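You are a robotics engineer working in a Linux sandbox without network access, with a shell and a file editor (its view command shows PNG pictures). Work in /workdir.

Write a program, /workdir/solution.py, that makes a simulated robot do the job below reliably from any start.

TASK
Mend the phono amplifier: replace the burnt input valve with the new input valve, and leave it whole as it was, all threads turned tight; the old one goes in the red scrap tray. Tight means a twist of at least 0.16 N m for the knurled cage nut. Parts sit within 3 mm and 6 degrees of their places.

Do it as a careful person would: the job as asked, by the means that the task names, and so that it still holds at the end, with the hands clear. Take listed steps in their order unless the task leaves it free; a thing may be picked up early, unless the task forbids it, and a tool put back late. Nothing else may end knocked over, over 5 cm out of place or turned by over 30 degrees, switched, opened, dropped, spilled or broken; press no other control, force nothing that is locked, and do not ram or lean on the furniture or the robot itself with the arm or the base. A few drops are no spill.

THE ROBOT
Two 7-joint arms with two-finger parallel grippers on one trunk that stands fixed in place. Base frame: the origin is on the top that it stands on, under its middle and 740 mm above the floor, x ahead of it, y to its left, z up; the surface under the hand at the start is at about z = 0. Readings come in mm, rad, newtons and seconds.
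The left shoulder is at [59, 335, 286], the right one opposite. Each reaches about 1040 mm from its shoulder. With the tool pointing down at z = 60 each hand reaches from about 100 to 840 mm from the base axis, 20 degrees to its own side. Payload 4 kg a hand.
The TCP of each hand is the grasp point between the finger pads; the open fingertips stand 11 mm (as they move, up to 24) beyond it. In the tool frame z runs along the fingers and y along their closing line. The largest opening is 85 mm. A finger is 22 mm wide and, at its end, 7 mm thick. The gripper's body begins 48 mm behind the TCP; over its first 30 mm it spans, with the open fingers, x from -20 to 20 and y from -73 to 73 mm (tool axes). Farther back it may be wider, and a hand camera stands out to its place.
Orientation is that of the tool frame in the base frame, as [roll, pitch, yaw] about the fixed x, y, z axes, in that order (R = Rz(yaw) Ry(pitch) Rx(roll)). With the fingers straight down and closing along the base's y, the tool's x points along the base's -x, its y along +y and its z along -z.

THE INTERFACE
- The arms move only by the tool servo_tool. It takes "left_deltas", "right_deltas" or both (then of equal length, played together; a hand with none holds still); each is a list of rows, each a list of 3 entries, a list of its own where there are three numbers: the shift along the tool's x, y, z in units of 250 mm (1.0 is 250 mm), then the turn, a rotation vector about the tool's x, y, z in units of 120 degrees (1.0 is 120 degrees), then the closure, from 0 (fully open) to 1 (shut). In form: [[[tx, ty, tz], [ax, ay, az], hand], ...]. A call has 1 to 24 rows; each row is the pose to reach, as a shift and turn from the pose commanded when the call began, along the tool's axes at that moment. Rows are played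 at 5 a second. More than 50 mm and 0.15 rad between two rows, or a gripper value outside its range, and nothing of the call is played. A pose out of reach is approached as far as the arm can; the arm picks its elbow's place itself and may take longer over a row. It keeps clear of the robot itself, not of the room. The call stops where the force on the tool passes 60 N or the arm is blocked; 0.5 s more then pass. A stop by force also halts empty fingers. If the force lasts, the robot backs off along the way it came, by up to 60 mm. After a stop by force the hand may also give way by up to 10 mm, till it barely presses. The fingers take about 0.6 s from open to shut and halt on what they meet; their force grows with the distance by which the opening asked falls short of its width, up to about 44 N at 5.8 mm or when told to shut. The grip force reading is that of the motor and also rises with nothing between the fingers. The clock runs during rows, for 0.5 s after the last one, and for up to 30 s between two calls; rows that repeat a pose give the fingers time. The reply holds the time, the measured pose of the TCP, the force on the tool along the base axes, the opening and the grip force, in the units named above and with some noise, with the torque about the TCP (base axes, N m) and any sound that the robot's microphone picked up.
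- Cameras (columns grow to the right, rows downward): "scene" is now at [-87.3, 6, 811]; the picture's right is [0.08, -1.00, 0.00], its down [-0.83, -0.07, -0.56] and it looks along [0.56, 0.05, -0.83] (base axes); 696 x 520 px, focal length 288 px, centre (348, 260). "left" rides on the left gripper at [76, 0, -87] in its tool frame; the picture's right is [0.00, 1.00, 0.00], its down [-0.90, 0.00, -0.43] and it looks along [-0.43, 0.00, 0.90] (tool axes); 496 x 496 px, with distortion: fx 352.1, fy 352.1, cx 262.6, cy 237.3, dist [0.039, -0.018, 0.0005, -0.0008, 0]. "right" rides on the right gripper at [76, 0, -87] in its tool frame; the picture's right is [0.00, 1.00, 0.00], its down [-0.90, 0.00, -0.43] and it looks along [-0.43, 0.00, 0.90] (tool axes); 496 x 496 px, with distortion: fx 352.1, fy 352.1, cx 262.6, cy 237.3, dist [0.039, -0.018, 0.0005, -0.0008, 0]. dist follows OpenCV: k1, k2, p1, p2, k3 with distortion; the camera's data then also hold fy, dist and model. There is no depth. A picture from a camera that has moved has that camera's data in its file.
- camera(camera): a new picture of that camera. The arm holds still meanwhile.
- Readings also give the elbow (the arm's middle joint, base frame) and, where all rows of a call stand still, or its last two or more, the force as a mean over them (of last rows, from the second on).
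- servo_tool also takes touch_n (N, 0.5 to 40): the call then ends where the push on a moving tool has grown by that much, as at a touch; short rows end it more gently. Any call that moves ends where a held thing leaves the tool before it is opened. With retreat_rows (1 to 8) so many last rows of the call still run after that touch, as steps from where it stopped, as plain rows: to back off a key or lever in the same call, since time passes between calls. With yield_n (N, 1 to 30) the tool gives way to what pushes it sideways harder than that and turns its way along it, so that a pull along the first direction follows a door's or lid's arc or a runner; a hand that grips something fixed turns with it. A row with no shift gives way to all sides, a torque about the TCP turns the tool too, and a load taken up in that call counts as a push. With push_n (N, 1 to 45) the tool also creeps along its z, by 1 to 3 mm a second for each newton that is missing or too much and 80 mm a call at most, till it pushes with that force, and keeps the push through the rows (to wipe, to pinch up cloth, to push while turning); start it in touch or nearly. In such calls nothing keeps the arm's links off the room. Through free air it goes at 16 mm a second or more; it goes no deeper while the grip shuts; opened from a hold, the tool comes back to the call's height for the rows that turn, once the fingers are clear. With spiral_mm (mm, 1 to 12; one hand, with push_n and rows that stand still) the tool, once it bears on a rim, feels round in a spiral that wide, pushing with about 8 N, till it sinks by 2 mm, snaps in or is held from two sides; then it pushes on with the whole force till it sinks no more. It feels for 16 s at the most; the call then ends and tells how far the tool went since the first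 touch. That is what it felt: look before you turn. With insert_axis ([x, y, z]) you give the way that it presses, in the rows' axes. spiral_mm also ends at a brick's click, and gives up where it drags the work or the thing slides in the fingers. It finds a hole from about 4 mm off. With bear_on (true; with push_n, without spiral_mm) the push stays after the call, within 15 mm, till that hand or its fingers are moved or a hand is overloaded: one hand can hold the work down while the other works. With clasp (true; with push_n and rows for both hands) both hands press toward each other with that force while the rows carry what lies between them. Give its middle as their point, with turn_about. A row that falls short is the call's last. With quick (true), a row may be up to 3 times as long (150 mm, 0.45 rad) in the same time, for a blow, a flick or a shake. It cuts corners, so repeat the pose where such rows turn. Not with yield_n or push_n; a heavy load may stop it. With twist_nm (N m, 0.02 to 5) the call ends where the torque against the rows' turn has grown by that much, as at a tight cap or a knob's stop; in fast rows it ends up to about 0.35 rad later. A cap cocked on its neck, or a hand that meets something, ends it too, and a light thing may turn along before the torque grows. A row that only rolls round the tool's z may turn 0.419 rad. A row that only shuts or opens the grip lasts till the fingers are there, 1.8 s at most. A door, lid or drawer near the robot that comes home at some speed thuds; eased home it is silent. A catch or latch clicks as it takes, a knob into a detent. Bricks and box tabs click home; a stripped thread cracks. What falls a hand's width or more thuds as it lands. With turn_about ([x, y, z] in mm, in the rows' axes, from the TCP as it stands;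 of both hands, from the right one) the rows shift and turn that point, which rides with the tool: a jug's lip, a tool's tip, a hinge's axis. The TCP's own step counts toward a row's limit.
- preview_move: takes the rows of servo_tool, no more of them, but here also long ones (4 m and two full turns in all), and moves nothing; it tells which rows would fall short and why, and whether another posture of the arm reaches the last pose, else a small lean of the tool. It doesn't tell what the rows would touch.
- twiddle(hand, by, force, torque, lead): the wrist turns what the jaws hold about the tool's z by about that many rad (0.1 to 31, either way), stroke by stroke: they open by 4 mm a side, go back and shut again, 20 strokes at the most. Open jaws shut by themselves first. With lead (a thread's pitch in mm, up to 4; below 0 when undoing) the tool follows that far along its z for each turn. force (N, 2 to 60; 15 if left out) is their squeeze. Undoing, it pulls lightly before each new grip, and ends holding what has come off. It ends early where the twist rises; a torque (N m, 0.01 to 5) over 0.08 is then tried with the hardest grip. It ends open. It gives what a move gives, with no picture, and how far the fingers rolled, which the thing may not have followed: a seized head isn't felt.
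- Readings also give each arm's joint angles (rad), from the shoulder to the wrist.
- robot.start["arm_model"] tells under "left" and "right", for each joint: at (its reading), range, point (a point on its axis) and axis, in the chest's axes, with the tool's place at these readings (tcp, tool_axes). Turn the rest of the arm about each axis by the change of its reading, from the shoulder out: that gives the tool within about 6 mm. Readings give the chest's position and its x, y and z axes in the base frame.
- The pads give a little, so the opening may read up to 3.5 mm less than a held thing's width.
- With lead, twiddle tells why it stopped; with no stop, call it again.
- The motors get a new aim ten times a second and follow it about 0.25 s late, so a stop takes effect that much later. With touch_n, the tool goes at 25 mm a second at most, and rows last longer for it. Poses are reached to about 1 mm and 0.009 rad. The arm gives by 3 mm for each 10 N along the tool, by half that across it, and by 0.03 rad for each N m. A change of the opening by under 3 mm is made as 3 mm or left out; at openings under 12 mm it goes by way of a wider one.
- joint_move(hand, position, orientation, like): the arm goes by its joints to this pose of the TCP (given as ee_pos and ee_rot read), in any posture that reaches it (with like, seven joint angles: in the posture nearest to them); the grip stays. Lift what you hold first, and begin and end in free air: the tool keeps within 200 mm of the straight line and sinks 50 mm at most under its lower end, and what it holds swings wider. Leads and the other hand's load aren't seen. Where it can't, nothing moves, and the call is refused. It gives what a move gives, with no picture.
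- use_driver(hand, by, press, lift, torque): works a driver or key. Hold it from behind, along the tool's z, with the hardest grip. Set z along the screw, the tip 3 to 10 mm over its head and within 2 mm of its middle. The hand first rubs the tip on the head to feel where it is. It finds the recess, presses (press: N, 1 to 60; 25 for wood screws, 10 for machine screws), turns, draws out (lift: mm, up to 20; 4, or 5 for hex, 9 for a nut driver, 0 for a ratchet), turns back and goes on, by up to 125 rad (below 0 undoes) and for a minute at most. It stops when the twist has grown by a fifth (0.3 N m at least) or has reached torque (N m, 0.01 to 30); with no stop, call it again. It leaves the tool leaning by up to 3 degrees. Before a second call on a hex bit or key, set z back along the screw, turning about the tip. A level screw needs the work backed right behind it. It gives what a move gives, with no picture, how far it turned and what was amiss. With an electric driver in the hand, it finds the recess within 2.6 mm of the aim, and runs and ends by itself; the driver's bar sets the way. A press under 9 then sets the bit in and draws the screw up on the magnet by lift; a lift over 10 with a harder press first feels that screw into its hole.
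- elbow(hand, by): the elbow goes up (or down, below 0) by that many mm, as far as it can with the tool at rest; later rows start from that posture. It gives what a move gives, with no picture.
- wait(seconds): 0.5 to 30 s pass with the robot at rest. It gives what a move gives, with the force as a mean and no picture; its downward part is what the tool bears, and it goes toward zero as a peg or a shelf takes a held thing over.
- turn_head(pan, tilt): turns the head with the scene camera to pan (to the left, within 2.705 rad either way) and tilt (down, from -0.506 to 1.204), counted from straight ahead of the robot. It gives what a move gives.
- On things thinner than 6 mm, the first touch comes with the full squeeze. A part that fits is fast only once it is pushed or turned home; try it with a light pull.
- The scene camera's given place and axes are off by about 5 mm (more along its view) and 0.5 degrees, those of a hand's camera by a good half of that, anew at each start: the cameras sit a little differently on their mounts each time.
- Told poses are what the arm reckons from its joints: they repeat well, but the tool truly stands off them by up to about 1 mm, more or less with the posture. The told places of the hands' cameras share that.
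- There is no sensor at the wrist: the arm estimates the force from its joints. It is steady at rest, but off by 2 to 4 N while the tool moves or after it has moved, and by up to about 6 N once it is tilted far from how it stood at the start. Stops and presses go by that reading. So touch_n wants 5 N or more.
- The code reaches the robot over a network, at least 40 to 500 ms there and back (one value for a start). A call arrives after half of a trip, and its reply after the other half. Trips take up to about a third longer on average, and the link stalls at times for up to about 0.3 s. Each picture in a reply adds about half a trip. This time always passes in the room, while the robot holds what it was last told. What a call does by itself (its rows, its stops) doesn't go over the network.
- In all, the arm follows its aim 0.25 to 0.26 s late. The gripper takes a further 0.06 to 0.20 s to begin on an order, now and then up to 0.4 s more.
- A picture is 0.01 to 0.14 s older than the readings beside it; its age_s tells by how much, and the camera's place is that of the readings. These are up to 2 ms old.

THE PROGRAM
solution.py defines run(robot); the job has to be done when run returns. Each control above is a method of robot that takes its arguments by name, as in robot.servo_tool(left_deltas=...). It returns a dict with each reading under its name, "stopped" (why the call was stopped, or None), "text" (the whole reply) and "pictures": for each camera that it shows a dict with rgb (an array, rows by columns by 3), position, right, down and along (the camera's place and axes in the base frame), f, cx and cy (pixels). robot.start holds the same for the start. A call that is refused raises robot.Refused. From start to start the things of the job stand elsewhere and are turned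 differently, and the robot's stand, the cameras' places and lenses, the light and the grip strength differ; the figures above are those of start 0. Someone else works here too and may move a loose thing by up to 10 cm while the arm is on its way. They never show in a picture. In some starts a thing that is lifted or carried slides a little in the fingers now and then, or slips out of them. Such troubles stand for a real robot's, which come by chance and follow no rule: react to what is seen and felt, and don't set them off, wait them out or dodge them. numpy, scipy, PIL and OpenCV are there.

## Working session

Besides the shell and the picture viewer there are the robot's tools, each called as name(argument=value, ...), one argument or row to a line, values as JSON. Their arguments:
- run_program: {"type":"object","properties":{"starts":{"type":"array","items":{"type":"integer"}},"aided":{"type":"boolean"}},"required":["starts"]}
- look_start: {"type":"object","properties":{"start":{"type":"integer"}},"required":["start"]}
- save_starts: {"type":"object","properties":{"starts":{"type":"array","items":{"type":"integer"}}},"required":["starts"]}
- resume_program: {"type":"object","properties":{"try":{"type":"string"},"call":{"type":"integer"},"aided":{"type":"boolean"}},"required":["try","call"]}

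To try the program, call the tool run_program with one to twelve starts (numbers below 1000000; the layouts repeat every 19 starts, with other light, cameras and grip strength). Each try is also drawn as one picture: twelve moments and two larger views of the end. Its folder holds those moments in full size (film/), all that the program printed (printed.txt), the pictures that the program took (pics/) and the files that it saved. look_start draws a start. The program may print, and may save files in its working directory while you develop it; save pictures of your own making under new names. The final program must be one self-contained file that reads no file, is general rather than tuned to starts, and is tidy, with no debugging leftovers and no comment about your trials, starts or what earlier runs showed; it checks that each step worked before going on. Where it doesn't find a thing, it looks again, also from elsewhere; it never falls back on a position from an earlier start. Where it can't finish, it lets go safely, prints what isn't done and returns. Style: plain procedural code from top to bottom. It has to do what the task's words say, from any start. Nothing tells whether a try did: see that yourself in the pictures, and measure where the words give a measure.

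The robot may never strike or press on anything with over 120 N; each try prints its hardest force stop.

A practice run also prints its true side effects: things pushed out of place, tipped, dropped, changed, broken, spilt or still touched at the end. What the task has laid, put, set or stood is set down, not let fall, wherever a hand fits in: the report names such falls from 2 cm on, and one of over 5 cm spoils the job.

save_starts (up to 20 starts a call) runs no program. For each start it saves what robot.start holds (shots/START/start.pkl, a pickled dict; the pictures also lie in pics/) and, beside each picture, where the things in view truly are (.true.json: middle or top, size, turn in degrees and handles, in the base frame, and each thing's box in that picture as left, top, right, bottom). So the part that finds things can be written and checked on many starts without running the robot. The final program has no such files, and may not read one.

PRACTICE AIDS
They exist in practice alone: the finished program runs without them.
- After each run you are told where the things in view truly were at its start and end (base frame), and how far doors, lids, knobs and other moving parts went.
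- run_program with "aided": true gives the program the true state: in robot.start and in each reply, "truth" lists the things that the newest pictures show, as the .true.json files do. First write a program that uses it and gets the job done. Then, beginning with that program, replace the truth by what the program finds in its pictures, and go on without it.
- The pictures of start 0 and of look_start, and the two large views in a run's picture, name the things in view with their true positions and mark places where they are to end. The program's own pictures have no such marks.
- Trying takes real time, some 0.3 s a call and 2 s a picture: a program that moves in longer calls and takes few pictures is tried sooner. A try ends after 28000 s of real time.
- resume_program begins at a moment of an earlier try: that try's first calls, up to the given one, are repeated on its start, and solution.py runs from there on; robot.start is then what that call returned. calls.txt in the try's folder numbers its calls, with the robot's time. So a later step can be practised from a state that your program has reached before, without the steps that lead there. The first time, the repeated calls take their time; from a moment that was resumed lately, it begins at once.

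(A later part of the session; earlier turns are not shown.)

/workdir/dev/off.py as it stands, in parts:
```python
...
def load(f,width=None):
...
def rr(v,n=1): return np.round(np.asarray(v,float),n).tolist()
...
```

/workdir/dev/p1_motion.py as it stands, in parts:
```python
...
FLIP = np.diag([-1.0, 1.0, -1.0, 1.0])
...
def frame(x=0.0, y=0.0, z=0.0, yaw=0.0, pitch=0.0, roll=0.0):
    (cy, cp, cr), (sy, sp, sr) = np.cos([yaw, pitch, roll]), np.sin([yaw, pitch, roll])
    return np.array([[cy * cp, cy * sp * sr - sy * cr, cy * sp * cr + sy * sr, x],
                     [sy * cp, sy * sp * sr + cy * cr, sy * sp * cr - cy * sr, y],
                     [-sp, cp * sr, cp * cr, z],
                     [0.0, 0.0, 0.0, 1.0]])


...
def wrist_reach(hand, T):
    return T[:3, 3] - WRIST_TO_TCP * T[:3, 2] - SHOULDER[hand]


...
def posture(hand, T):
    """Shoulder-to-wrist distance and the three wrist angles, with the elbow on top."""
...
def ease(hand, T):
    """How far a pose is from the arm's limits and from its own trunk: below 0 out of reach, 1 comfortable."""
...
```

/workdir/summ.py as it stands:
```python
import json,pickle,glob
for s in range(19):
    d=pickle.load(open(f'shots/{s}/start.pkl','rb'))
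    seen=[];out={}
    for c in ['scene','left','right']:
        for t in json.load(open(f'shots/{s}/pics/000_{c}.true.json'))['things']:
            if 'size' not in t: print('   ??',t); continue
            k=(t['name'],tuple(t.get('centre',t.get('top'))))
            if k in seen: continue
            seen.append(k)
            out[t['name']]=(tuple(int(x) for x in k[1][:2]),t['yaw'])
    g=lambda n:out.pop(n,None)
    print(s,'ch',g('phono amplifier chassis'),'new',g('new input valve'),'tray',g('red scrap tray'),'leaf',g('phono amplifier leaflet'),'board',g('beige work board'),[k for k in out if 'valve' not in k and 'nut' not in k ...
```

```bash
cd /workdir; awk '/> stand_up/{f=1} f' runs/012_start13/log.txt | grep -v 'camera \|> check_load\|> spot_part\|< spot_part\|> lift\|> release\|> descend\|^  *File' | sed 's/ q \[[^]]*\]//; s/servo //; s/the commanded pose now.*//; s/stopped in row/stop/; s/(right hand): the force on the tool changed by as much as was asked/touch/; s/-0.0/0/g; s/, /,/g' | cut -c1-190 | head -215
```

```text
> stand_up new valve
 = choose_grip new valve None 
 = choose_grip new valve (right,[15.9,0.0,-26.0][180.0,-90.0,180.0]) 
 > grasp new valve right [15.9,0.0,-26.0][180.0,-90.0,180.0]
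  #38 t88 r 5  [236.0,103.0,92.1][-93.4,-0.1,-0.1] F [0.4,-0.5,1.1] Tz -0.25 w 36.4 g 0.1 
   = search ((1.00,[236.2,101.8,0.0][90.0,0,0.0])) 
   = search ((1.01,[236.7,101.8,0.0][88.5,0,0.0])) 
   = search ((0.99,[236.2,95.8,0.0][85.0,0,0.0])) 
   = search ((0.99,[236.6,95.3,0.0][83.5,0,0.0])) 
  #40 t91 r 4 {'touch_n': 9} [236.2,102.1,37.0][-91.5,0.2,-0.1] F [-0.2,-0.6,2.0] Tz 05 w 36.4 g 0.0 
  #42 t93 r 1  [236.2,101.9,36.8][-91.5,0.2,-0.1] F [-0.5,-0.6,2.2] Tz 05 w 20.4 g 24.7 
 < grasp [15.6,0.0,-26.2][-12.6,-89.8,12.6]
  #43 t95 r 6  [235.8,103.0,62.8][-91.5,0.3,-0.1] F [0.0,-0.1,-0.2] Tz -0.11 w 20.4 g 25.0 
    in hand [-26.2,0.0,-15.7][-171.7,-89.8,171.6]
 = choose_spot new valve right right [501.6,25.3,21.2][134.9,-90.0,0.0] cpu1.0
 > set_down [501.6,25.3,21.2][134.9,-90.0,0.0]
  #45 t102 r 24  [482.3,42.9,181.4][134.9,0.1,0.0] F [-0.8,-0.3,1.1] Tz 09 w 20.4 g 24.8 
  #46 t104 r 5  [482.8,43.2,61.9][134.9,0,-0.1] F [0.4,-0.6,1.4] Tz -0.1 w 20.4 g 24.9 
    in hand [-26.2,0.0,-15.7][-171.7,-89.8,171.6]
   #48 t107 r 11 {'touch_n': 6} [483.5,44.7,37.0][135.0,0.1,0.1] F [0.0,-1.5,2.3] Tz 06 w 20.4 g 24.6 ["stop 10 touch; 
  < descend 0.16
  #49 t108 r 1  [483.3,45.0,37.9][135.0,0.1,0.0] F [-0.2,-1.3,0.1] Tz 08 w 20.4 g 25.3 
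   #50 t109 r 1  [483.3,45.0,37.9][135.0,0.1,0.0] F [-0.3,-1.1,0.4] Tz 08 w 36.0 g 0.1 
   #51 t111 r 4  [482.5,44.6,92.9][135.0,0.1,0.0] F [-0.7,0.0,0.5] Tz -0.24 w 36.0 g 0.0 
 = choose_grip new valve (right,[16.7,0.0,-15.3][180.0,-45.3,0.0]^) 
 > grasp new valve right [16.7,0.0,-15.3][180.0,-45.3,0.0]^
  #52 t116 r 24  [510.7,16.4,93.7][-85.7,34.7,0.2] F [0.9,0.6,2.1] Tz 09 w 36.0 g 0.2 
  #53 t119 r 9  [517.3,9.5,76.1][-45.3,44.6,-0.4] F [2.7,-0.9,2.2] Tz 0.29 w 36.0 g 0.0 
   = search ((1.05,[484.2,43.7,0.0][135.0,0,0.0])) 
   = search ((1.06,[484.2,43.0,0.0][135.0,0,0.0])) 
   = search ((1.06,[481.2,45.7,0.0][135.0,0,0.0])) 
   = search ((1.06,[481.2,45.7,0.0][136.5,0,0.0])) 
  #55 t122 r 4 {'touch_n': 9} [491.1,36.5,37.4][-45.0,44.9,0.1] F [2.2,-0.5,2.0] Tz 0.2 w 36.0 g 0.1 
  #57 t123 r 1  [491.4,36.2,37.6][-45.0,44.9,0.1] F [2.3,-0.8,2.5] Tz 0.18 w 20.4 g 25.6 
 < grasp [16.3,0.0,-15.8][-179.9,-45.2,0.0]^
  #58 t125 r 6  [490.8,35.5,62.9][-45.0,44.9,0.1] F [1.6,-0.4,1.9] Tz 0.1 w 20.4 g 24.8 
    in hand [22.6,0.0,-0.5][179.9,-45.2,0.1]
 = choose_spot new valve right right [483.2,43.7,63.0][-45.1,0,0.0] cpu2.0
 > set_down [483.2,43.7,63.0][-45.1,0,0.0]
  #60 t133 r 24  [492.6,34.3,91.5][-152.2,-8.9,0.0] F [0.7,0.7,-0.2] Tz -0.22 w 20.4 g 25.0 
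  #61 t137 r 17  [495.2,31.7,72.1][135.2,-45.2,-0.2] F [2.4,0.8,1.7] Tz 0.37 w 20.4 g 24.8 
    in hand [22.6,0.0,-0.5][179.9,-45.2,0.1]
   #63 t141 r 11 {'touch_n': 6} [494.6,32.5,47.5][135.2,-45.2,-0.2] F [1.0,-0.9,3.9] Tz 0.21 w 20.4 g 25.3 ["stop 10 touch; 
  < descend 0.26
  #64 t141 r 1  [494.7,32.5,48.2][135.1,-45.2,-0.1] F [2.5,-0.2,2.7] Tz 0.33 w 20.4 g 25.3 
   #65 t142 r 1  [494.7,32.6,48.4][134.9,-45.4,0.1] F [2.7,0.7,2.7] Tz 0.36 w 36.4 g 0.0 
   #66 t144 r 4  [522.1,4.8,87.5][134.9,-45.3,0.1] F [1.4,0.2,1.8] Tz 0.26 w 36.4 g 0.2 
> remove first nut
 > unscrew first nut
  > grasp first nut right [0.0,0.0,14.0][-13.0,0,0.0]^
   #67 t148 r 15  [435.0,-139.0,209.5][98.9,0,-0.1] F [0.3,0.1,0.2] Tz -0.14 w 39.6 g 0.1 
    = fit ([-1.135,-0.633,0.11,005],0.94) 
    = measure amp ([403.2,-58.1,0.1][111.4,0,0.0],0.94) 
    = fit ([0.173,0.06,0.035,0],0.97) 
    = measure first nut ([435.2,-139.9,140.4][111.4,0,0.0],0.97) 
   #69 t151 r 4 {'touch_n': 9} [434.6,-139.3,153.9][98.3,-0.1,0.4] F [0.9,-0.6,1.3] Tz -0.1 w 39.6 g 0.0 
   #71 t152 r 1  [434.2,-139.5,154.3][98.3,-0.1,0.3] F [0.2,-1.1,1.4] Tz -0.16 w 23.2 g 25.4 
  < grasp [0.5,-0.2,13.9][-13.1,-0.1,0.3]^
  #72 t159 r 23  [434.2,-138.7,154.5][98.0,-0.2,0.3] F [-0.1,0.0,1.5] Tz -0.16 w 31.6 g 0.0 
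  #73 t166 r 23  [434.3,-139.0,155.8][98.2,-0.1,0.0] F [0.8,-1.5,0.8] Tz -0.17 w 32.5 g 0.0 
  #74 t173 r 23  [434.6,-139.2,155.5][98.2,-0.1,0.0] F [-0.4,-1.1,0.7] Tz -0.19 w 32.5 g 0.1 
  #75 t180 r 23  [434.8,-139.2,156.3][98.1,0.2,0.1] F [0.7,-2.0,1.4] Tz 07 w 32.5 g 0.1 
  #76 t188 r 23  [434.0,-138.7,156.9][98.4,-0.3,0.1] F [0.5,-0.6,-0.3] Tz -0.17 w 32.5 g 0.0 
  #77 t195 r 23  [434.4,-139.1,157.1][98.1,0,0.0] F [0.1,1.3,1.5] Tz 01 w 32.5 g 0.1 
  #78 t202 r 23  [434.0,-138.9,157.4][98.3,-0.1,0.2] F [-0.2,0.3,1.9] Tz 08 w 32.5 g 0.1 
  #79 t209 r 23  [434.3,-138.6,157.8][98.5,-0.1,0.1] F [0.4,0.4,1.3] Tz 09 w 32.0 g 0.1 
  #80 t237 twidd r 0 {'by': -20,'lead': -0.8,'force': 30} [434.5,-140.1,163.5][48.4,0,-0.1] F [1.4,-0.3,-1.1] Tz -0.13 w 22.0 g 42.6 ['fingers rolled: -8.552','strokes: 3','stopped: it has c
   #81 t239 r 7  [433.8,-139.7,191.9][48.4,0,-0.2] F [1.4,-0.8,-1.4] Tz -0.19 w 22.0 g 22.9 
    = fit ([-0.113,-0.152,064,0.0,0.004,0],0.87) 
     in hand [0.1,-0.2,-13.9][0,0.2,0.0]
 = choose_spot first nut right right [479.9,-270.2,23.2][-75.1,0,0.0] cpu1.7
 > set_down [479.9,-270.2,23.2][-75.1,0,0.0]
  #83 t246 r 23  [479.5,-269.5,61.2][-74.8,-0.2,-0.2] F [0.5,-1.1,0.6] Tz 04 w 22.0 g 23.2 
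   = fit ([0.033,046,038,0.0,0.003,0],0.86) 
    in hand [0.1,-0.2,-13.9][0.0,0.4,0.0]
   #85 t250 r 11 {'touch_n': 6} [479.3,-269.6,36.8][-75.3,-0.2,-0.2] F [0.7,-1.8,1.2] Tz 0.0 w 22.0 g 22.6 ["stop 10 touch; 
  < descend -0.30
  #86 t251 r 1  [479.1,-269.5,37.6][-75.3,-0.2,-0.1] F [0.7,-0.3,-0.7] Tz 0.0 w 22.0 g 22.3 
   #87 t252 r 1  [479.1,-269.5,37.6][-75.3,-0.2,-0.1] F [0.6,-0.4,-0.5] Tz 0.0 w 39.6 g 0.0 
   #88 t253 r 4  [479.2,-269.9,92.6][-75.3,-0.2,-0.1] F [-0.1,0.7,-0.1] Tz -0.16 w 39.6 g 0.2 
> remove second nut
 > unscrew second nut
  > grasp second nut right [0.0,0.0,14.0][8.7,0,0.0]^
   #89 t259 r 24  [385.3,-13.9,209.1][141.5,0.1,0] F [0.4,-0.1,1.0] Tz -0.19 w 39.6 g 0.0 
   #90 t260 r 3  [370.4,24.4,209.2][120.1,0,-0.1] F [0.4,-1.6,1.7] Tz 04 w 39.6 g 0.0 
    = fit ([0.401,0.579,0.152,0.001],0.96) 
    = measure amp ([402.5,-58.0,0.2][111.5,0,0.0],0.96) 
    = fit ([-0.297,0.181,014,0.0],0.95) 
    = measure second nut ([370.3,23.6,140.4][111.5,0,0.0],0.95) 
   #92 t263 r 4 {'touch_n': 9} [369.2,23.1,154.3][120.1,0.1,0.5] F [-0.2,1.3,1.5] Tz 06 w 39.6 g 0.1 
   #94 t265 r 1  [369.6,23.3,154.8][120.1,0.1,0.4] F [0.1,0.6,3.1] Tz 08 w 23.6 g 25.7 
  < grasp [-0.4,-0.2,14.0][8.7,0.2,0.4]^
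  #95 t272 r 23  [369.1,23.2,155.3][120.1,-0.1,0.2] F [0.8,0.5,1.0] Tz 06 w 32.5 g 0.0 
  #96 t279 r 23  [369.3,23.2,155.4][120.2,-0.2,0.2] F [-0.7,-1.4,0.6] Tz -0.11 w 32.5 g 0.2 
  #97 t287 r 23  [369.4,22.7,156.2][120.3,-0.1,0.2] F [0.0,0.3,0.9] Tz 09 w 32.5 g 0.0 
  #98 t294 r 23  [369.9,22.3,156.7][120.1,-0.1,0.3] F [0.2,-0.2,1.2] Tz 03 w 32.5 g 0.2 
  #99 t302 r 23  [369.4,23.5,157.2][120.3,0,0.3] F [-0.1,-0.6,0.6] Tz 02 w 32.5 g 0.0 
  #100 t309 r 23  [369.7,23.3,157.5][120.3,0,0.3] F [-0.6,0.3,1.2] Tz -0.22 w 32.5 g 0.1 
  #101 t317 r 23  [369.8,22.7,158.4][120.1,0,0.3] F [1.4,-0.4,0.1] Tz 01 w 31.6 g 0.1 
  #102 t324 r 23  [369.5,24.0,158.5][120.2,0,0.4] F [-0.6,-0.7,0.5] Tz 0.01 w 32.5 g 0.0 
  #103 t352 twidd r 0 {'by': -20,'lead': -0.8,'force': 30} [369.0,24.0,164.2][70.2,0.2,-0.2] F [-1.0,-1.2,0.0] Tz -0.14 w 22.4 g 43.1 ['fingers rolled: -8.552','strokes: 3','stopped: it has 
   #104 t354 r 7  [368.9,23.8,192.8][70.2,0.1,-0.2] F [-0.3,-0.7,-0.7] Tz 05 w 22.4 g 22.1 
    = fit ([-0.138,-0.198,0.38,0.0,0.003,0],0.86) 
     in hand [0.1,-0.2,-14.4][0,0.2,0.0]
 = choose_spot second nut right right [368.7,99.1,23.2][-45.1,0,0.0] cpu1.4
 > set_down [368.7,99.1,23.2][-45.1,0,0.0]
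  #106 t361 r 22  [367.9,99.8,61.9][-44.8,-0.1,-0.1] F [0.5,-0.4,0.5] Tz -0.11 w 22.4 g 22.9 
   = fit ([-0.168,046,0.102,0.0,0.002,0],0.79) 
    in hand [0.3,-0.2,-14.5][0.0,0.3,0.0]
   #108 t364 r 11 {'touch_n': 6} [367.7,99.6,37.5][-45.2,-0.4,0.1] F [0.9,-0.5,2.6] Tz 0.07 w 22.4 g 22.0 ["stop 10 touch; 
  < descend -0.18
  #109 t365 r 1  [367.5,99.7,38.6][-45.2,-0.4,0.1] F [1.2,-0.7,0.6] Tz 0.02 w 22.4 g 22.9 
   #110 t366 r 1  [367.5,99.7,38.7][-45.2,-0.4,0.1] F [1.1,-0.7,1.1] Tz 0.02 w 39.6 g 0.0 
   #111 t368 r 4  [367.6,99.8,93.4][-45.2,-0.4,0.2] F [0.4,-1.5,0.1] Tz -0.17 w 39.6 g 0.1 
> remove cage
 = choose_grip cage (right,[0.0,0.0,7.0][180.0,0,0.0]^) 
 > grasp cage right [0.0,0.0,7.0][180.0,0,0.0]^
  #112 t371 r 11  [402.5,-58.8,190.5][-68.8,0.1,0.1] F [0.2,0.3,0.6] Tz 07 w 69.6 g 0.1 
   = fit ([-0.156,-0.146,007,003],0.93) 
   = measure amp ([402.7,-58.1,0][111.3,0,0.0],0.93) 
   = fit ([-0.175,0.394,0.38,0.001],0.87) 
   = measure cage ([402.4,-58.4,128.4][111.3,0,0.0],0.87) 
  #114 t374 r 4 {'touch_n': 9} [401.4,-57.7,134.9][-68.7,0.1,-0.4] F [1.0,0.3,1.2] Tz 0.0 w 69.6 g 0.1 
  #116 t376 r 1  [401.5,-57.6,135.3][-68.7,0.2,-0.4] F [1.3,0.8,0.9] Tz 01 w 54.0 g 26.1 
 < grasp [0.5,0,6.6][-179.9,0.1,-0.3]^
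  #117 t378 r 10  [401.9,-57.5,170.2][-68.7,0.2,-0.3] F [0.6,-0.5,-2.0] Tz -0.23 w 54.0 g 25.7 
   = fit ([-0.138,-0.225,0.057,0,003,001],0.83) 
    in hand [0.6,-0.2,-6.7][179.9,0.2,-0.3]
 = choose_spot cage right right [535.2,-186.9,80.0][14.9,0,0.0] 
 > set_down [535.2,-186.9,80.0][14.9,0,0.0]
  #119 t384 r 23  [535.5,-186.5,111.2][-164.9,0.1,-0.1] F [1.4,-0.2,-0.3] Tz 09 w 54.0 g 25.6 
   = fit ([0.065,024,032,0.0,001,0.0],0.85) 
    in hand [0.5,-0.3,-6.7][179.9,0.3,-0.3]
   #121 t388 r 11 {'touch_n': 6} [533.9,-186.8,87.2][-164.9,0.3,-0.5] F [1.4,-0.2,1.5] Tz 03 w 54.0 g 25.6 ["stop 10 touch; 
  < descend 0.53
  #122 t388 r 1  [535.1,-186.8,88.1][-164.9,0.3,-0.6] F [-0.2,0.1,0.9] Tz 0.02 w 54.0 g 25.9 
   #123 t390 r 1  [535.0,-186.8,87.9][-164.9,0.3,-0.6] F [-0.4,0.7,2.4] Tz 0.04 w 69.6 g 0.0 
   #124 t391 r 4  [534.2,-187.1,143.5][-164.9,0.3,-0.6] F [1.7,0.0,-0.9] Tz -0.15 w 69.6 g 0.0 
> remove bar
 = choose_grip bar (right,[0.0,0.0,13.0][180.0,0,0.0]^) 
 > grasp bar right [0.0,0.0,13.0][180.0,0,0.0]^
  #125 t394 r 14  [403.5,-57.7,193.4][-69.1,0,0.2] F [1.6,-1.1,0.5] Tz 06 w 41.6 g 0.1 
   = fit ([056,0.091,0.045,0],0.92) 
   = measure amp ([402.6,-58.2,0.0][111.3,0,0.0],0.92) 
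   = fit ([-0.203,0.357,0.028,0.001],0.94) 
   = measure bar ([402.4,-58.5,125.6][111.3,0,0.0],0.94) 
  #127 t398 r 4 {'touch_n': 9} [401.2,-58.1,137.9][-68.7,0.2,-0.4] F [1.5,0.1,1.8] Tz 04 w 41.6 g 0.1 
  #129 t399 r 1  [401.5,-58.1,138.2][-68.7,0.2,-0.4] F [1.4,-0.1,2.6] Tz 06 w 26.0 g 25.2 
 < grasp [0.3,-0.1,12.4][180.0,0.1,-0.3]^
  #130 t402 r 10  [401.2,-58.6,173.6][-68.7,0.2,-0.4] F [0.5,0.0,-0.3] Tz -0.15 w 26.0 g 25.2 
   = fit ([0.43,-0.16,0.173,0.002,003,0],0.90) 
    in hand [-0.1,-0.2,-12.6][179.9,0.3,-0.3]
 = choose_spot bar right right [290.9,78.0,23.6][44.9,0,0.0] 
 > set_down [290.9,78.0,23.6][44.9,0,0.0]
  #132 t407 r 17  [289.9,78.5,60.2][-134.8,0.5,-0.3] F [1.1,0.0,1.1] Tz 04 w 26.0 g 25.7 
   = fit ([042,001,0.129,0.001,0.0,0.0],0.91) 
    in hand [0,-0.2,-12.7][179.9,0.3,-0.3]
   #134 t410 r 11 {'touch_n': 6} [290.2,77.5,36.5][-135.3,0.1,-0.6] F [0.6,-0.4,1.5] Tz -0.1 w 26.0 g 25.2 ["stop 10 touch; 
  < descend 0.19
  #135 t411 r 1  [290.0,77.4,37.2][-135.3,0.1,-0.6] F [1.8,0.6,-0.1] Tz -0.16 w 26.0 g 24.9 
   #136 t412 r 1  [290.0,77.5,37.3][-135.3,0.1,-0.6] F [1.9,0.4,0.2] Tz -0.16 w 42.0 g 0.0 
   #137 t413 r 4  [290.9,77.2,92.7][-135.3,0.1,-0.7] F [-0.2,-0.1,-0.3] Tz -0.19 w 42.0 g 0.0 
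> remove shield
 = choose_grip shield (right,[0.0,0.0,3.0][0.0,0,0.0]^) 
 > grasp shield right [0.0,0.0,3.0][0.0,0,0.0]^
  #138 t419 r 22  [421.0,-103.8,175.2][111.5,0.2,-0.1] F [0.5,-1.1,1.5] Tz 08 w 46.0 g 0.0 
   = fit ([-0.495,-0.661,0.448,0.001],0.95) 
   = measure amp ([403.4,-58.4,0.4][111.3,0,0.0],0.95) 
   = fit ([0.644,0.305,-0.111,0],0.65) 
   = measure shield ([421.1,-104.5,116.7][111.3,0,0.0],0.65) 
  #140 t422 r 4 {'touch_n': 9} [420.5,-104.4,119.5][111.1,0.2,0.0] F [0.1,0.0,2.2] Tz 0.02 w 46.0 g 0.1 
  #142 t423 r 1  [420.3,-104.4,119.8][111.1,0.2,-0.1] F [0.4,-0.1,1.9] Tz 0.01 w 29.6 g 25.3 
 < grasp [-0.2,0.0,2.8][-0.2,0.2,-0.1]^
  #143 t426 r 10  [420.7,-104.2,154.8][111.1,0.2,-0.1] F [-0.4,0.2,-0.2] Tz -0.26 w 29.6 g 24.9 ['heard: pop']
   = fit ([-0.456,-0.199,0.427,0,012,0],0.64) 
    in hand [0.5,-0.2,-3.2][0.2,-0.9,0.1]
 = choose_spot shield right right [518.3,-90.7,75.0][134.9,0,0.0] cpu1.1
 > set_down [518.3,-90.7,75.0][134.9,0,0.0]
  #145 t431 r 13  [517.3,-90.3,102.6][134.8,0.7,-0.1] F [0.4,-0.7,1.0] Tz 08 w 29.6 g 25.2 
   = fit ([0.074,0.032,052,0,0.002,001],0.79) 
    in hand [0.4,-0.2,-3.2][0.2,-0.8,0.2]
   #147 t434 r 11 {'touch_n': 6} [518.7,-90.9,77.3][134.8,0.7,0.0] F [-1.0,-0.8,0.8] Tz 07 w 29.6 g 25.4 ["stop 11 touch; 
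  < descend -0.88
  #148 t435 r 1  [518.6,-91.0,78.2][134.8,0.7,0.0] F [-0.5,-0.3,0.8] Tz -0.1 w 29.6 g 25.4 
   #149 t436 r 1  [518.7,-90.9,78.2][134.8,0.7,0.0] F [-0.3,-0.2,0.9] Tz -0.1 w 45.6 g 0.1 
   #150 t438 r 4  [518.3,-90.6,133.8][134.8,0.7,-0.1] F [1.6,-0.8,-0.6] Tz -0.25 w 45.6 g 0.1 
> scrap burnt valve
 = choose_grip burnt valve (right,[0.0,0.0,3.0][0.0,0,0.0]^) 
 > grasp burnt valve right [0.0,0.0,3.0][0.0,0,0.0]^
  #151 t440 r 9  [420.7,-104.5,163.9][111.0,0.2,0.1] F [0.7,-0.8,1.0] Tz 06 w 36.4 g 0.1 
   = fit ([-0.142,0.151,0.181,0.002],0.93) 
   = measure amp ([403.3,-58.6,0.2][111.4,0,0.0],0.93) 
  #153 t443 r 4 {'touch_n': 9} [420.8,-105.0,110.2][111.6,-0.2,-0.1] F [0.0,0.2,2.6] Tz 08 w 36.4 g 0.0 
  #155 t444 r 1  [421.0,-104.9,110.7][111.6,-0.3,-0.1] F [0.5,-0.4,2.8] Tz 08 w 20.4 g 25.2 
 < grasp [0.2,0.0,3.3][0.2,-0.2,-0.2]^
  #156 t447 r 9  [421.2,-105.5,146.2][111.6,-0.2,-0.1] F [0.4,-0.4,0.6] Tz -0.21 w 20.4 g 25.2 ['heard: pop']
    in hand [-0.2,0.0,-3.3][-0.2,0.2,0.2]
 > set_down [168.2,180.0,62.3][-45.3,31.7,0.1]
  #158 t453 r 24  [272.1,63.3,245.9][-128.0,18.6,-0.4] F [1.7,-0.9,0.5] Tz -0.19 w 20.4 g 24.8 
  #159 t458 r 20  [168.4,177.6,89.3][-45.0,31.4,0.0] F [1.3,0.1,2.9] Tz 05 w 20.4 g 25.1 
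    in hand [-0.2,0.0,-3.3][-0.2,0.2,0.2]
   #161 t460 r 11 {'touch_n': 6} [168.4,179.3,68.5][-45.0,31.4,-0.1] F [2.7,-0.6,3.2] Tz 0.09 w 20.4 g 25.1 ["stop 7 touch; 
  < descend 3.48
  #162 t461 r 1  [169.3,179.2,69.5][-45.0,31.4,-0.1] F [0.5,0.3,2.3] Tz 0.02 w 20.4 g 24.7 
   #163 t462 r 1  [168.4,179.1,69.4][-45.0,31.4,-0.1] F [0.9,0.3,2.7] Tz 0.07 w 36.4 g 0.1 
   #164 t464 r 4  [188.9,158.7,116.3][-45.1,31.4,-0.1] F [0.9,-0.1,0.4] Tz 06 w 36.4 g 0.0 
> refit new valve
 = choose_grip new valve (right,[0.0,0.0,3.0][0.0,0,0.0]^) 
 > grasp new valve right [0.0,0.0,3.0][0.0,0,0.0]^
  #166 t468 r 15  [483.4,44.4,118.8][-45.2,0.4,-0.2] F [0.9,-0.3,2.2] Tz 0.01 w 36.4 g 0.1 
   = fit ([-1.134,1.628,001,0],0.08) 
   = measure new valve ([483.6,45.7,63.0][-45.1,0,0.0],0.08) 
  #168 t471 r 4 {'touch_n': 9} [482.0,46.3,65.8][-45.2,0.1,0.2] F [1.1,-0.8,1.9] Tz 02 w 36.4 g 0.0 
  #170 t472 r 1  [482.2,46.3,66.1][-45.2,0.1,0.2] F [0.8,-0.9,2.2] Tz 02 w 14.4 g 0.1 
  !! Trouble the fingers didn't close on the new valve
```

```bash
cd /workdir; cat > dev/tr.py <<'E'
import sys,glob,pickle,numpy as np
last={}
for f in sorted(glob.glob(f'/workdir/runs/{sys.argv[1]}/st*.pkl')):
    d=pickle.load(open(f,'rb')); cnt={}
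    for t in d['truth'] or []:
        if 'centre' not in t: continue
        if len(sys.argv)>2 and not any(a in t['name'] for a in sys.argv[2:]): continue
        v=(t['name'],tuple(t['centre']),t.get('yaw'),t.get('tilt'))
        if v not in last: print(f[-8:-4],*v)
        last[v]=1
E
python dev/tr.py 012_start13 new burnt; python dev/tr.py 012_start4 new; ls runs/012_start13/pics | tr '\n' ' '; grep -n "camera" runs/012_start13/log.txt | awk '{print $2}' | tr '\n' ' '
```

```text
0006 new input valve (236.0, 103.0, 21.0) -4.0 92
0009 burnt input valve (420.0, -104.0, 81.0) 112.0 0
0044 new input valve (236.0, 105.0, 47.0) 0.0 92
0047 new input valve (484.0, 42.0, 46.0) -134.0 92
0054 new input valve (484.0, 43.0, 21.0) -135.0 92
0059 new input valve (484.0, 43.0, 47.0) -135.0 92
0062 new input valve (483.0, 43.0, 62.0) 58.0 178
0068 new input valve (456.0, 64.0, 21.0) 58.0 92
0157 burnt input valve (421.0, -105.0, 117.0) 112.0 1
0160 burnt input valve (157.0, 188.0, 61.0) -49.0 31
0165 burnt input valve (170.0, 191.0, 25.0) -132.0 90
0006 new input valve (544.0, 15.0, 21.0) 42.0 92
0044 new input valve (544.0, 15.0, 46.0) 42.0 92
0047 new input valve (614.0, -14.0, 62.0) -122.0 178
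000_left.json 000_left.png 000_right.json 000_right.png 000_scene.json 000_scene.png 008_scene.json 008_scene.png 012_left.json 012_left.png 015_left.json 015_left.png 017_left.json 017_left.png 020_left.json 020_left.png 026_right.json 026_right.png 028_right.json 028_right.png 031_right.json 031_right.png 033_right.json 033_right.png 036_right.json 036_right.png 038_right.json 038_right.png 040_right.json 040_right.png 043_right.json 043_right.png 046_right.json 046_right.png 048_right.json 048_right.png 051_right.json 051_right.png 053_right.json 053_right.png 057_right.json 057_right.png 061_right.json 061_right.png 070_right.json 070_right.png 072_right.json 072_right.png 076_right.json 076_right.png 080_right.json 080_right.png 087_right.json 087_right.png 090_right.json 090_right.png 107_right.json 107_right.png 109_right.json 109_right.png 117_right.json 117_right.png 120_right.json 120_right.png 136_right.json 136_right.png 138_right.json 138_right.png 145_right.json 145_right.png 147_right.json 147_right.png 150_right.json 150_right.png 152_right.json 152_right.png 159_right.json 159_right.png 161_right.json 161_right.png 164_right.json 164_right.png 166_right.json 166_right.png 173_right.json 173_right.png 175_right.json 175_right.png 178_right.json 178_right.png 180_right.json 180_right.png 187_right.json 187_right.png 189_right.json 189_right.png 192_right.json 192_right.png 196_right.json 196_right.png 201_right.json 201_right.png 203_right.json 203_right.png 205_right.json 205_right.png #6 #9 #11 #13 #15 #19 #21 #23 #25 #27 #29 #31 #33 #35 #37 #39 #41 #44 #47 #54 #56 #59 #62 #68 #70 #82 #84 #91 #93 #105 #107 #113 #115 #118 #120 #126 #128 #131 #133 #139 #141 #144 #146 #152 #154 #157 #160 #165 #167 #169 
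```

```bash
cd /workdir; python summ.py 2>/dev/null | head -30; python - <<'E'
import pickle,json,glob
for s in range(19):
    for f in glob.glob(f'/workdir/shots/{s}/pics/*.true.json'):
        d=json.load(open(f)); L=d if isinstance(d,list) else d.get('things',d)
        t=[t for t in L if 'leaflet' in t['name']]
        if t: print(s,{k:v for k,v in t[0].items() if k not in('box','name')}); break
d=pickle.load(open('/workdir/shots/1/start.pkl','rb')); print(d['arm_model']['left']); print(d['left_elbow'],d['left_joint angles'])
E
```

```text
0 ch ((448, -60), 63.0) new ((574, 61), 63.0) tray ((606, 166), 44.0) leaf ((296, 240), 44.0) board ((429, -25), 44.0) ['synth lead plug'] L [423, 178, 327] R [325, -188, 381]
1 ch ((460, -13), 52.0) new ((305, -73), -163.0) tray ((599, 173), 44.0) leaf ((273, 266), 51.0) board ((422, -18), 44.0) [] L [344, 151, 391] R [410, -207, 385]
2 ch ((301, -133), 8.0) new ((501, -75), 173.0) tray ((611, 173), 46.0) leaf ((200, 203), 48.0) board ((440, -23), 46.0) [] L [456, 58, 372] R [373, -334, 372]
3 ch ((526, 36), 89.0) new ((570, 198), -60.0) tray ((515, 346), 90.0) leaf ((219, -6), 88.0) board ((530, 86), 90.0) [] L [319, 197, 410] R [370, -69, 351]
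4 ch ((458, -110), 165.0) new ((544, 15), 42.0) tray ((220, 158), 134.0) leaf ((185, -208), 130.0) board ((413, -17), 134.0) [] L [369, 72, 345] R [331, -176, 423]
5 ch ((305, -158), 37.0) new ((428, 42), 120.0) tray ((590, 164), 44.0) leaf None board ((414, -28), 44.0) [] L [543, -7, 332] R [499, -335, 332]
6 ch ((451, -45), 45.0) new ((660, 135), 64.0) tray ((600, 191), 45.0) leaf ((228, 215), 45.0) board ((428, -5), 45.0) [] L [358, 112, 404] R [351, -134, 419]
7 ch ((356, -115), 2.0) new ((502, 4), -23.0) tray ((595, 156), 44.0) leaf ((306, 270), 43.0) board ((417, -35), 44.0) [] L [365, 90, 372] R [499, -442, 324]
8 ch ((294, -135), 69.0) new ((656, 142), 137.0) tray ((602, 186), 46.0) leaf ((236, 219), 48.0) board ((433, -12), 46.0) [] L [454, 67, 379] R [312, -210, 406]
9 ch ((565, 0), 73.0) new ((597, 329), 88.0) tray ((499, 319), 92.0) leaf ((203, -10), 90.0) board ((521, 60), 92.0) [] L [416, 194, 328] R [350, -138, 398]
10 ch ((424, -26), 156.0) new ((356, 216), 156.0) tray ((164, 179), 136.0) leaf ((225, -250), 135.0) board ((363, 10), 136.0) [] L [337, 166, 397] R [349, -140, 424]
   ?? {'name': 'band t-shirt', 'centre': [252.0, -407.0, 39.0], 'corners': [[172.0, -395.0, 46.0], [227.0, -495.0, 70.0], [369.0, -403.0, 2.0], [280.0, -300.0, 2.0]], 'top_z': 127.0, 'own_corners': [[189.0, -433.0, 1.0], [239.0, -386.0, 1.0], [351.0, -423.0, 1.0], [272.0, -448.0, 1.0]], 'lies_open': 0.15, 'neck': [270.0, -427.0, 73.0], 'box': [529, 328, 646, 413]}
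   ?? {'name': 'band t-shirt', 'centre': [252.0, -407.0, 39.0], 'corners': [[172.0, -395.0, 46.0], [227.0, -495.0, 70.0], [369.0, -403.0, 2.0], [280.0, -300.0, 2.0]], 'top_z': 127.0, 'own_corners': [[189.0, -433.0, 1.0], [239.0, -386.0, 1.0], [351.0, -423.0, 1.0], [272.0, -448.0, 1.0]], 'lies_open': 0.15, 'neck': [270.0, -427.0, 73.0]}
   ?? {'name': 'band t-shirt', 'centre': [252.0, -407.0, 39.0], 'corners': [[172.0, -395.0, 46.0], [227.0, -495.0, 70.0], [369.0, -403.0, 2.0], [280.0, -300.0, 2.0]], 'top_z': 127.0, 'own_corners': [[189.0, -433.0, 1.0], [239.0, -386.0, 1.0], [351.0, -423.0, 1.0], [272.0, -448.0, 1.0]], 'lies_open': 0.15, 'neck': [270.0, -427.0, 73.0], 'box': [-2, -27, 84, 73]}
11 ch ((510, 11), 103.0) new ((673, 278), 125.0) tray ((502, 294), 90.0) leaf ((197, 5), 90.0) board ((515, 33), 90.0) [] L [339, 160, 411] R [440, -133, 339]
   ?? {'name': 'band t-shirt', 'centre': [537.0, -534.0, 39.0], 'corners': [[472.0, -581.0, 46.0], [581.0, -614.0, 70.0], [617.0, -448.0, 2.0], [481.0, -438.0, 2.0]], 'top_z': 127.0, 'own_corners': [[511.0, -597.0, 1.0], [513.0, -528.0, 1.0], [618.0, -475.0, 1.0], [580.0, -549.0, 1.0]], 'lies_open': 0.15, 'neck': [564.0, -535.0, 73.0], 'box': [504, 197, 591, 248]}
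   ?? {'name': 'band t-shirt', 'centre': [537.0, -534.0, 39.0], 'corners': [[472.0, -581.0, 46.0], [581.0, -614.0, 70.0], [617.0, -448.0, 2.0], [481.0, -438.0, 2.0]], 'top_z': 127.0, 'own_corners': [[511.0, -597.0, 1.0], [513.0, -528.0, 1.0], [618.0, -475.0, 1.0], [580.0, -549.0, 1.0]], 'lies_open': 0.15, 'neck': [564.0, -535.0, 73.0]}
   ?? {'name': 'band t-shirt', 'centre': [537.0, -534.0, 39.0], 'corners': [[472.0, -581.0, 46.0], [581.0, -614.0, 70.0], [617.0, -448.0, 2.0], [481.0, -438.0, 2.0]], 'top_z': 127.0, 'own_corners': [[511.0, -597.0, 1.0], [513.0, -528.0, 1.0], [618.0, -475.0, 1.0], [580.0, -549.0, 1.0]], 'lies_open': 0.15, 'neck': [564.0, -535.0, 73.0], 'box': [-1, 127, 137, 279]}
12 ch ((459, -60), 168.0) new ((431, 134), 160.0) tray ((208, 166), 133.0) leaf ((221, -249), 135.0) board ((396, -14), 133.0) [] L [425, 173, 325] R [474, -265, 324]
13 ch ((381, -66), 112.0) new ((236, 103), -4.0) tray ((166, 180), 135.0) leaf ((183, -216), 137.0) board ((361, 7), 135.0) [] L [358, 116, 423] R [316, -204, 415]
14 ch ((343, -121), 8.0) new ((604, -96), 128.0) tray ((601, 177), 45.0) leaf ((293, 271), 39.0) board ((427, -17), 45.0) [] L [456, 51, 413] R [415, -351, 406]
15 ch ((395, -80), 12.0) new ((657, -44), 159.0) tray ((594, 179), 46.0) leaf ((285, 278), 41.0) board ((425, -20), 46.0) [] L [359, 110, 409] R [498, -335, 244]
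16 ch ((455, -86), 39.0) new ((686, 17), -149.0) tray ((607, 176), 46.0) leaf ((268, 248), 53.0) board ((438, -21), 46.0) [] L [431, 157, 344] R [329, -181, 421]
17 ch ((461, -64), 55.0) new ((629, 89), 89.0) tray ((596, 172), 47.0) leaf ((229, 243), 42.0) board ((429, -27), 47.0) [] L [366, 85, 363] R [499, -334, 364]
18 ch ((287, -113), 65.0) new ((477, 14), -59.0) tray ((610, 174), 44.0) leaf ((214, 204), 35.0) board ((434, -18), 44.0) [] L [362, 101, 365] R [450, -304, 318]
0 {'centre': [296.0, 240.0, 133.0], 'size': [420.0, 193.0, 265.0], 'yaw': 44.0, 'tilt': 0, 'foot_top_z': [0.0, 265.0]}
1 {'centre': [273.0, 266.0, 133.0], 'size': [420.0, 193.0, 265.0], 'yaw': 51.0, 'tilt': 0, 'foot_top_z': [0.0, 265.0]}
2 {'centre': [200.0, 203.0, 133.0], 'size': [420.0, 193.0, 265.0], 'yaw': 48.0, 'tilt': 0, 'foot_top_z': [0.0, 265.0]}
3 {'centre': [219.0, -6.0, 133.0], 'size': [420.0, 193.0, 265.0], 'yaw': 88.0, 'tilt': 0, 'foot_top_z': [0.0, 265.0]}
4 {'centre': [185.0, -208.0, 133.0], 'size': [420.0, 193.0, 265.0], 'yaw': 130.0, 'tilt': 0, 'foot_top_z': [0.0, 265.0]}
6 {'centre': [228.0, 215.0, 133.0], 'size': [420.0, 193.0, 265.0], 'yaw': 45.0, 'tilt': 0, 'foot_top_z': [0.0, 265.0]}
7 {'centre': [306.0, 270.0, 133.0], 'size': [420.0, 193.0, 265.0], 'yaw': 43.0, 'tilt': 0, 'foot_top_z': [0.0, 265.0]}
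8 {'centre': [236.0, 219.0, 133.0], 'size': [420.0, 193.0, 265.0], 'yaw': 48.0, 'tilt': 0, 'foot_top_z': [0.0, 265.0]}
9 {'centre': [203.0, -10.0, 133.0], 'size': [420.0, 193.0, 265.0], 'yaw': 90.0, 'tilt': 0, 'foot_top_z': [0.0, 265.0]}
10 {'centre': [225.0, -250.0, 133.0], 'size': [420.0, 193.0, 265.0], 'yaw': 135.0, 'tilt': 0, 'foot_top_z': [0.0, 265.0]}
11 {'centre': [197.0, 5.0, 133.0], 'size': [420.0, 193.0, 265.0], 'yaw': 90.0, 'tilt': 0, 'foot_top_z': [0.0, 265.0]}
12 {'centre': [221.0, -249.0, 133.0], 'size': [420.0, 193.0, 265.0], 'yaw': 135.0, 'tilt': 0, 'foot_top_z': [0.0, 265.0]}
13 {'centre': [183.0, -216.0, 133.0], 'size': [420.0, 193.0, 265.0], 'yaw': 137.0, 'tilt': 0, 'foot_top_z': [0.0, 265.0]}
14 {'centre': [293.0, 271.0, 133.0], 'size': [420.0, 193.0, 265.0], 'yaw': 39.0, 'tilt': 0, 'foot_top_z': [0.0, 265.0]}
15 {'centre': [285.0, 278.0, 133.0], 'size': [420.0, 193.0, 265.0], 'yaw': 41.0, 'tilt': 0, 'foot_top_z': [0.0, 265.0]}
16 {'centre': [268.0, 248.0, 133.0], 'size': [420.0, 193.0, 265.0], 'yaw': 53.0, 'tilt': 0, 'foot_top_z': [0.0, 265.0]}
17 {'centre': [229.0, 243.0, 133.0], 'size': [420.0, 193.0, 265.0], 'yaw': 42.0, 'tilt': 0, 'foot_top_z': [0.0, 265.0]}
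18 {'centre': [214.0, 204.0, 133.0], 'size': [420.0, 193.0, 265.0], 'yaw': 35.0, 'tilt': 0, 'foot_top_z': [0.0, 265.0]}
{'at': [0.19373, 0.06772, -0.3934, 1.52455, 0.02583, 1.55648, 2.55603], 'range': [[-3.05433, 3.05433], [-2.19911, 2.19911], [-3.05433, 3.05433], [0.03491, 2.53073], [-3.05433, 3.05433], [-2.04204, 2.04204], [-3.05433, 3.05433]], 'point': [[60.0, 330.0, -128.3], [61.0, 335.3, 0.0], [76.2, 338.8, 209.9], [86.7, 330.7, 420.0], [256.7, 210.1, 416.8], [344.8, 151.3, 415.1], [344.4, 151.3, 247.6]], 'axis': [[0.0, 0.0, -1.0], [0.1925, 0.9813, 0.0], [0.0664, -0.013, 0.9977], [0.5531, 0.8327, -0.0259], [0.8327, -0.5536, -0.0163], [0.5536, 0.8328, -0.0001], [-0.0017, 0.001, -1.0]], 'slides': [False, False, False, False, False, False, False], 'tcp': [344.2, 151.4, 105.6], 'tool_axes': [[-1.0, 0.0012, 0.0017], [0.0012, 1.0, 0.001], [-0.0017, 0.001, -1.0]]}
[87.1, 331.1, 706.0] [0.194, 0.068, -0.393, 1.524, 0.026, 1.557, 2.557]
```

```bash
cd /workdir; tail -5 runs/012_start1/calls.txt | cut -c1-400; grep "#5[0-3] " runs/012_start4/log.txt | cut -c1-500
```

```text
50 114.3 s servo_tool
51 116.8 s servo_tool
52 117.8 s servo_tool
53 118.0 s camera
54 121.8 s servo_tool
   #50 t120 servo r 1  [600.1, -1.3, 48.3][-44.7, -45.4, -0.2] F [1.7, -2.0, 2.0] Tz 0.1 w 36.4 g 0.1 q [-0.2, 1.0, 0.9] 
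   #51 t121 servo r 4  [571.7, 26.6, 86.5][-44.6, -45.4, -0.2] F [0.0, -2.2, -0.5] Tz 0.11 w 36.4 g 0.0 q [-0.2, 1.0, 0.9] 
   #52 t127 servo r 24  [565.8, -10.9, 119.1][-102.6, -33.0, 0.2] F [0.2, -3.2, 0.1] Tz -0.13 w 39.6 g 0.2 q [0.4, -0.0, 0.8] ['right hand out of reach, approached as far as the arm can: row 15 (row 15: joint 6 at its end (1 is at the shoulder); short by 2.0 mm and 0.052 rad)', 'the right upper arm leant on something, up to 28 N']
   #53 t128 servo r 24  [563.1, -15.3, 122.8][-108.7, -31.6, 0.4] F [-0.2, 0.1, 0.5] Tz 0.01 w 39.6 g 0.0 q [0.4, -0.0, 0.7] ['right hand out of reach, approached as far as the arm can: row 2 (row 2: joint 6 at its end (1 is at the shoulder); short by 4.0 mm and 0.105 rad)', 'the right upper arm leant on something, up to 14 N']
```

```bash
cd /workdir/dev; cat > t13.py <<'E'
from off import *
def P(x,y,z,a,b,c=0): return frame(x,y,z,*np.radians([a,b,c]))@FLIP
def elev(hand,T):
    r=wrist_reach(hand,T); s=np.linalg.norm(r)
    return np.degrees(np.arcsin(r[2]/s)+np.arccos((s*s+421**2-314**2)/(2*s*421)))
for h,T in [('left',P(287.1,-303.7,65.6,-136.1,-17.4)),('left',P(312.7,-279.0,81.7,92.8,28.0)),('left',P(320.7,-271.8,80.0,44.2,44.8)),('left',P(301.5,-290.3,67.8,43.6,43.8)),
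  ('left',P(498.0,-143.8,113.6,98.1,31.8)),('left',P(510.7,-132.9,82.4,44.9,44.3)),('right',P(600.1,-1.3,48.3,-44.7,-45.4)),('right',P(571.7,26.6,86.5,-44.6,-45.4)),('right',P(565.8,-10.9,119.1,-102.6,-33.0))]:
    print(h,rr(posture(h,T),2),'%.2f'%ease(h,T),'elev %.1f'%elev(h,T),'wrist',rr(wrist_reach(h,T),0))
E
python t13.py
```

```text
left [650.06, -0.34, 1.05, 1.7] 1.00 elev 30.3 wrist [295.0, -575.0, 74.0]
left [534.39, -0.54, 0.4, -0.89] 1.00 elev 43.3 wrist [247.0, -469.0, 69.0]
left [617.87, -0.91, 1.11, -2.05] 0.69 elev 29.0 wrist [418.0, -455.0, 13.0]
left [621.48, -0.9, 1.07, -2.02] 0.72 elev 27.8 wrist [397.0, -478.0, 5.0]
left [531.14, -0.78, 0.55, -1.4] 1.00 elev 46.0 wrist [416.0, -318.0, 90.0]
left [682.2, -0.73, 1.47, -2.08] 0.60 elev 20.2 wrist [605.0, -316.0, 18.0]
right [622.11, -0.87, 1.17, 0.98] 1.00 elev 25.3 wrist [385.0, 488.0, -21.0]
right [627.23, -0.83, 1.26, 1.0] 1.00 elev 28.2 wrist [356.0, 516.0, 17.0]
right [736.47, -0.39, 2.15, 0.76] -0.66 elev nan wrist [544.0, 488.0, 92.0]/workdir/dev/t13.py:5: RuntimeWarning: invalid value encountered in arccos
  return np.degrees(np.arcsin(r[2]/s)+np.arccos((s*s+421**2-314**2)/(2*s*421)))
```

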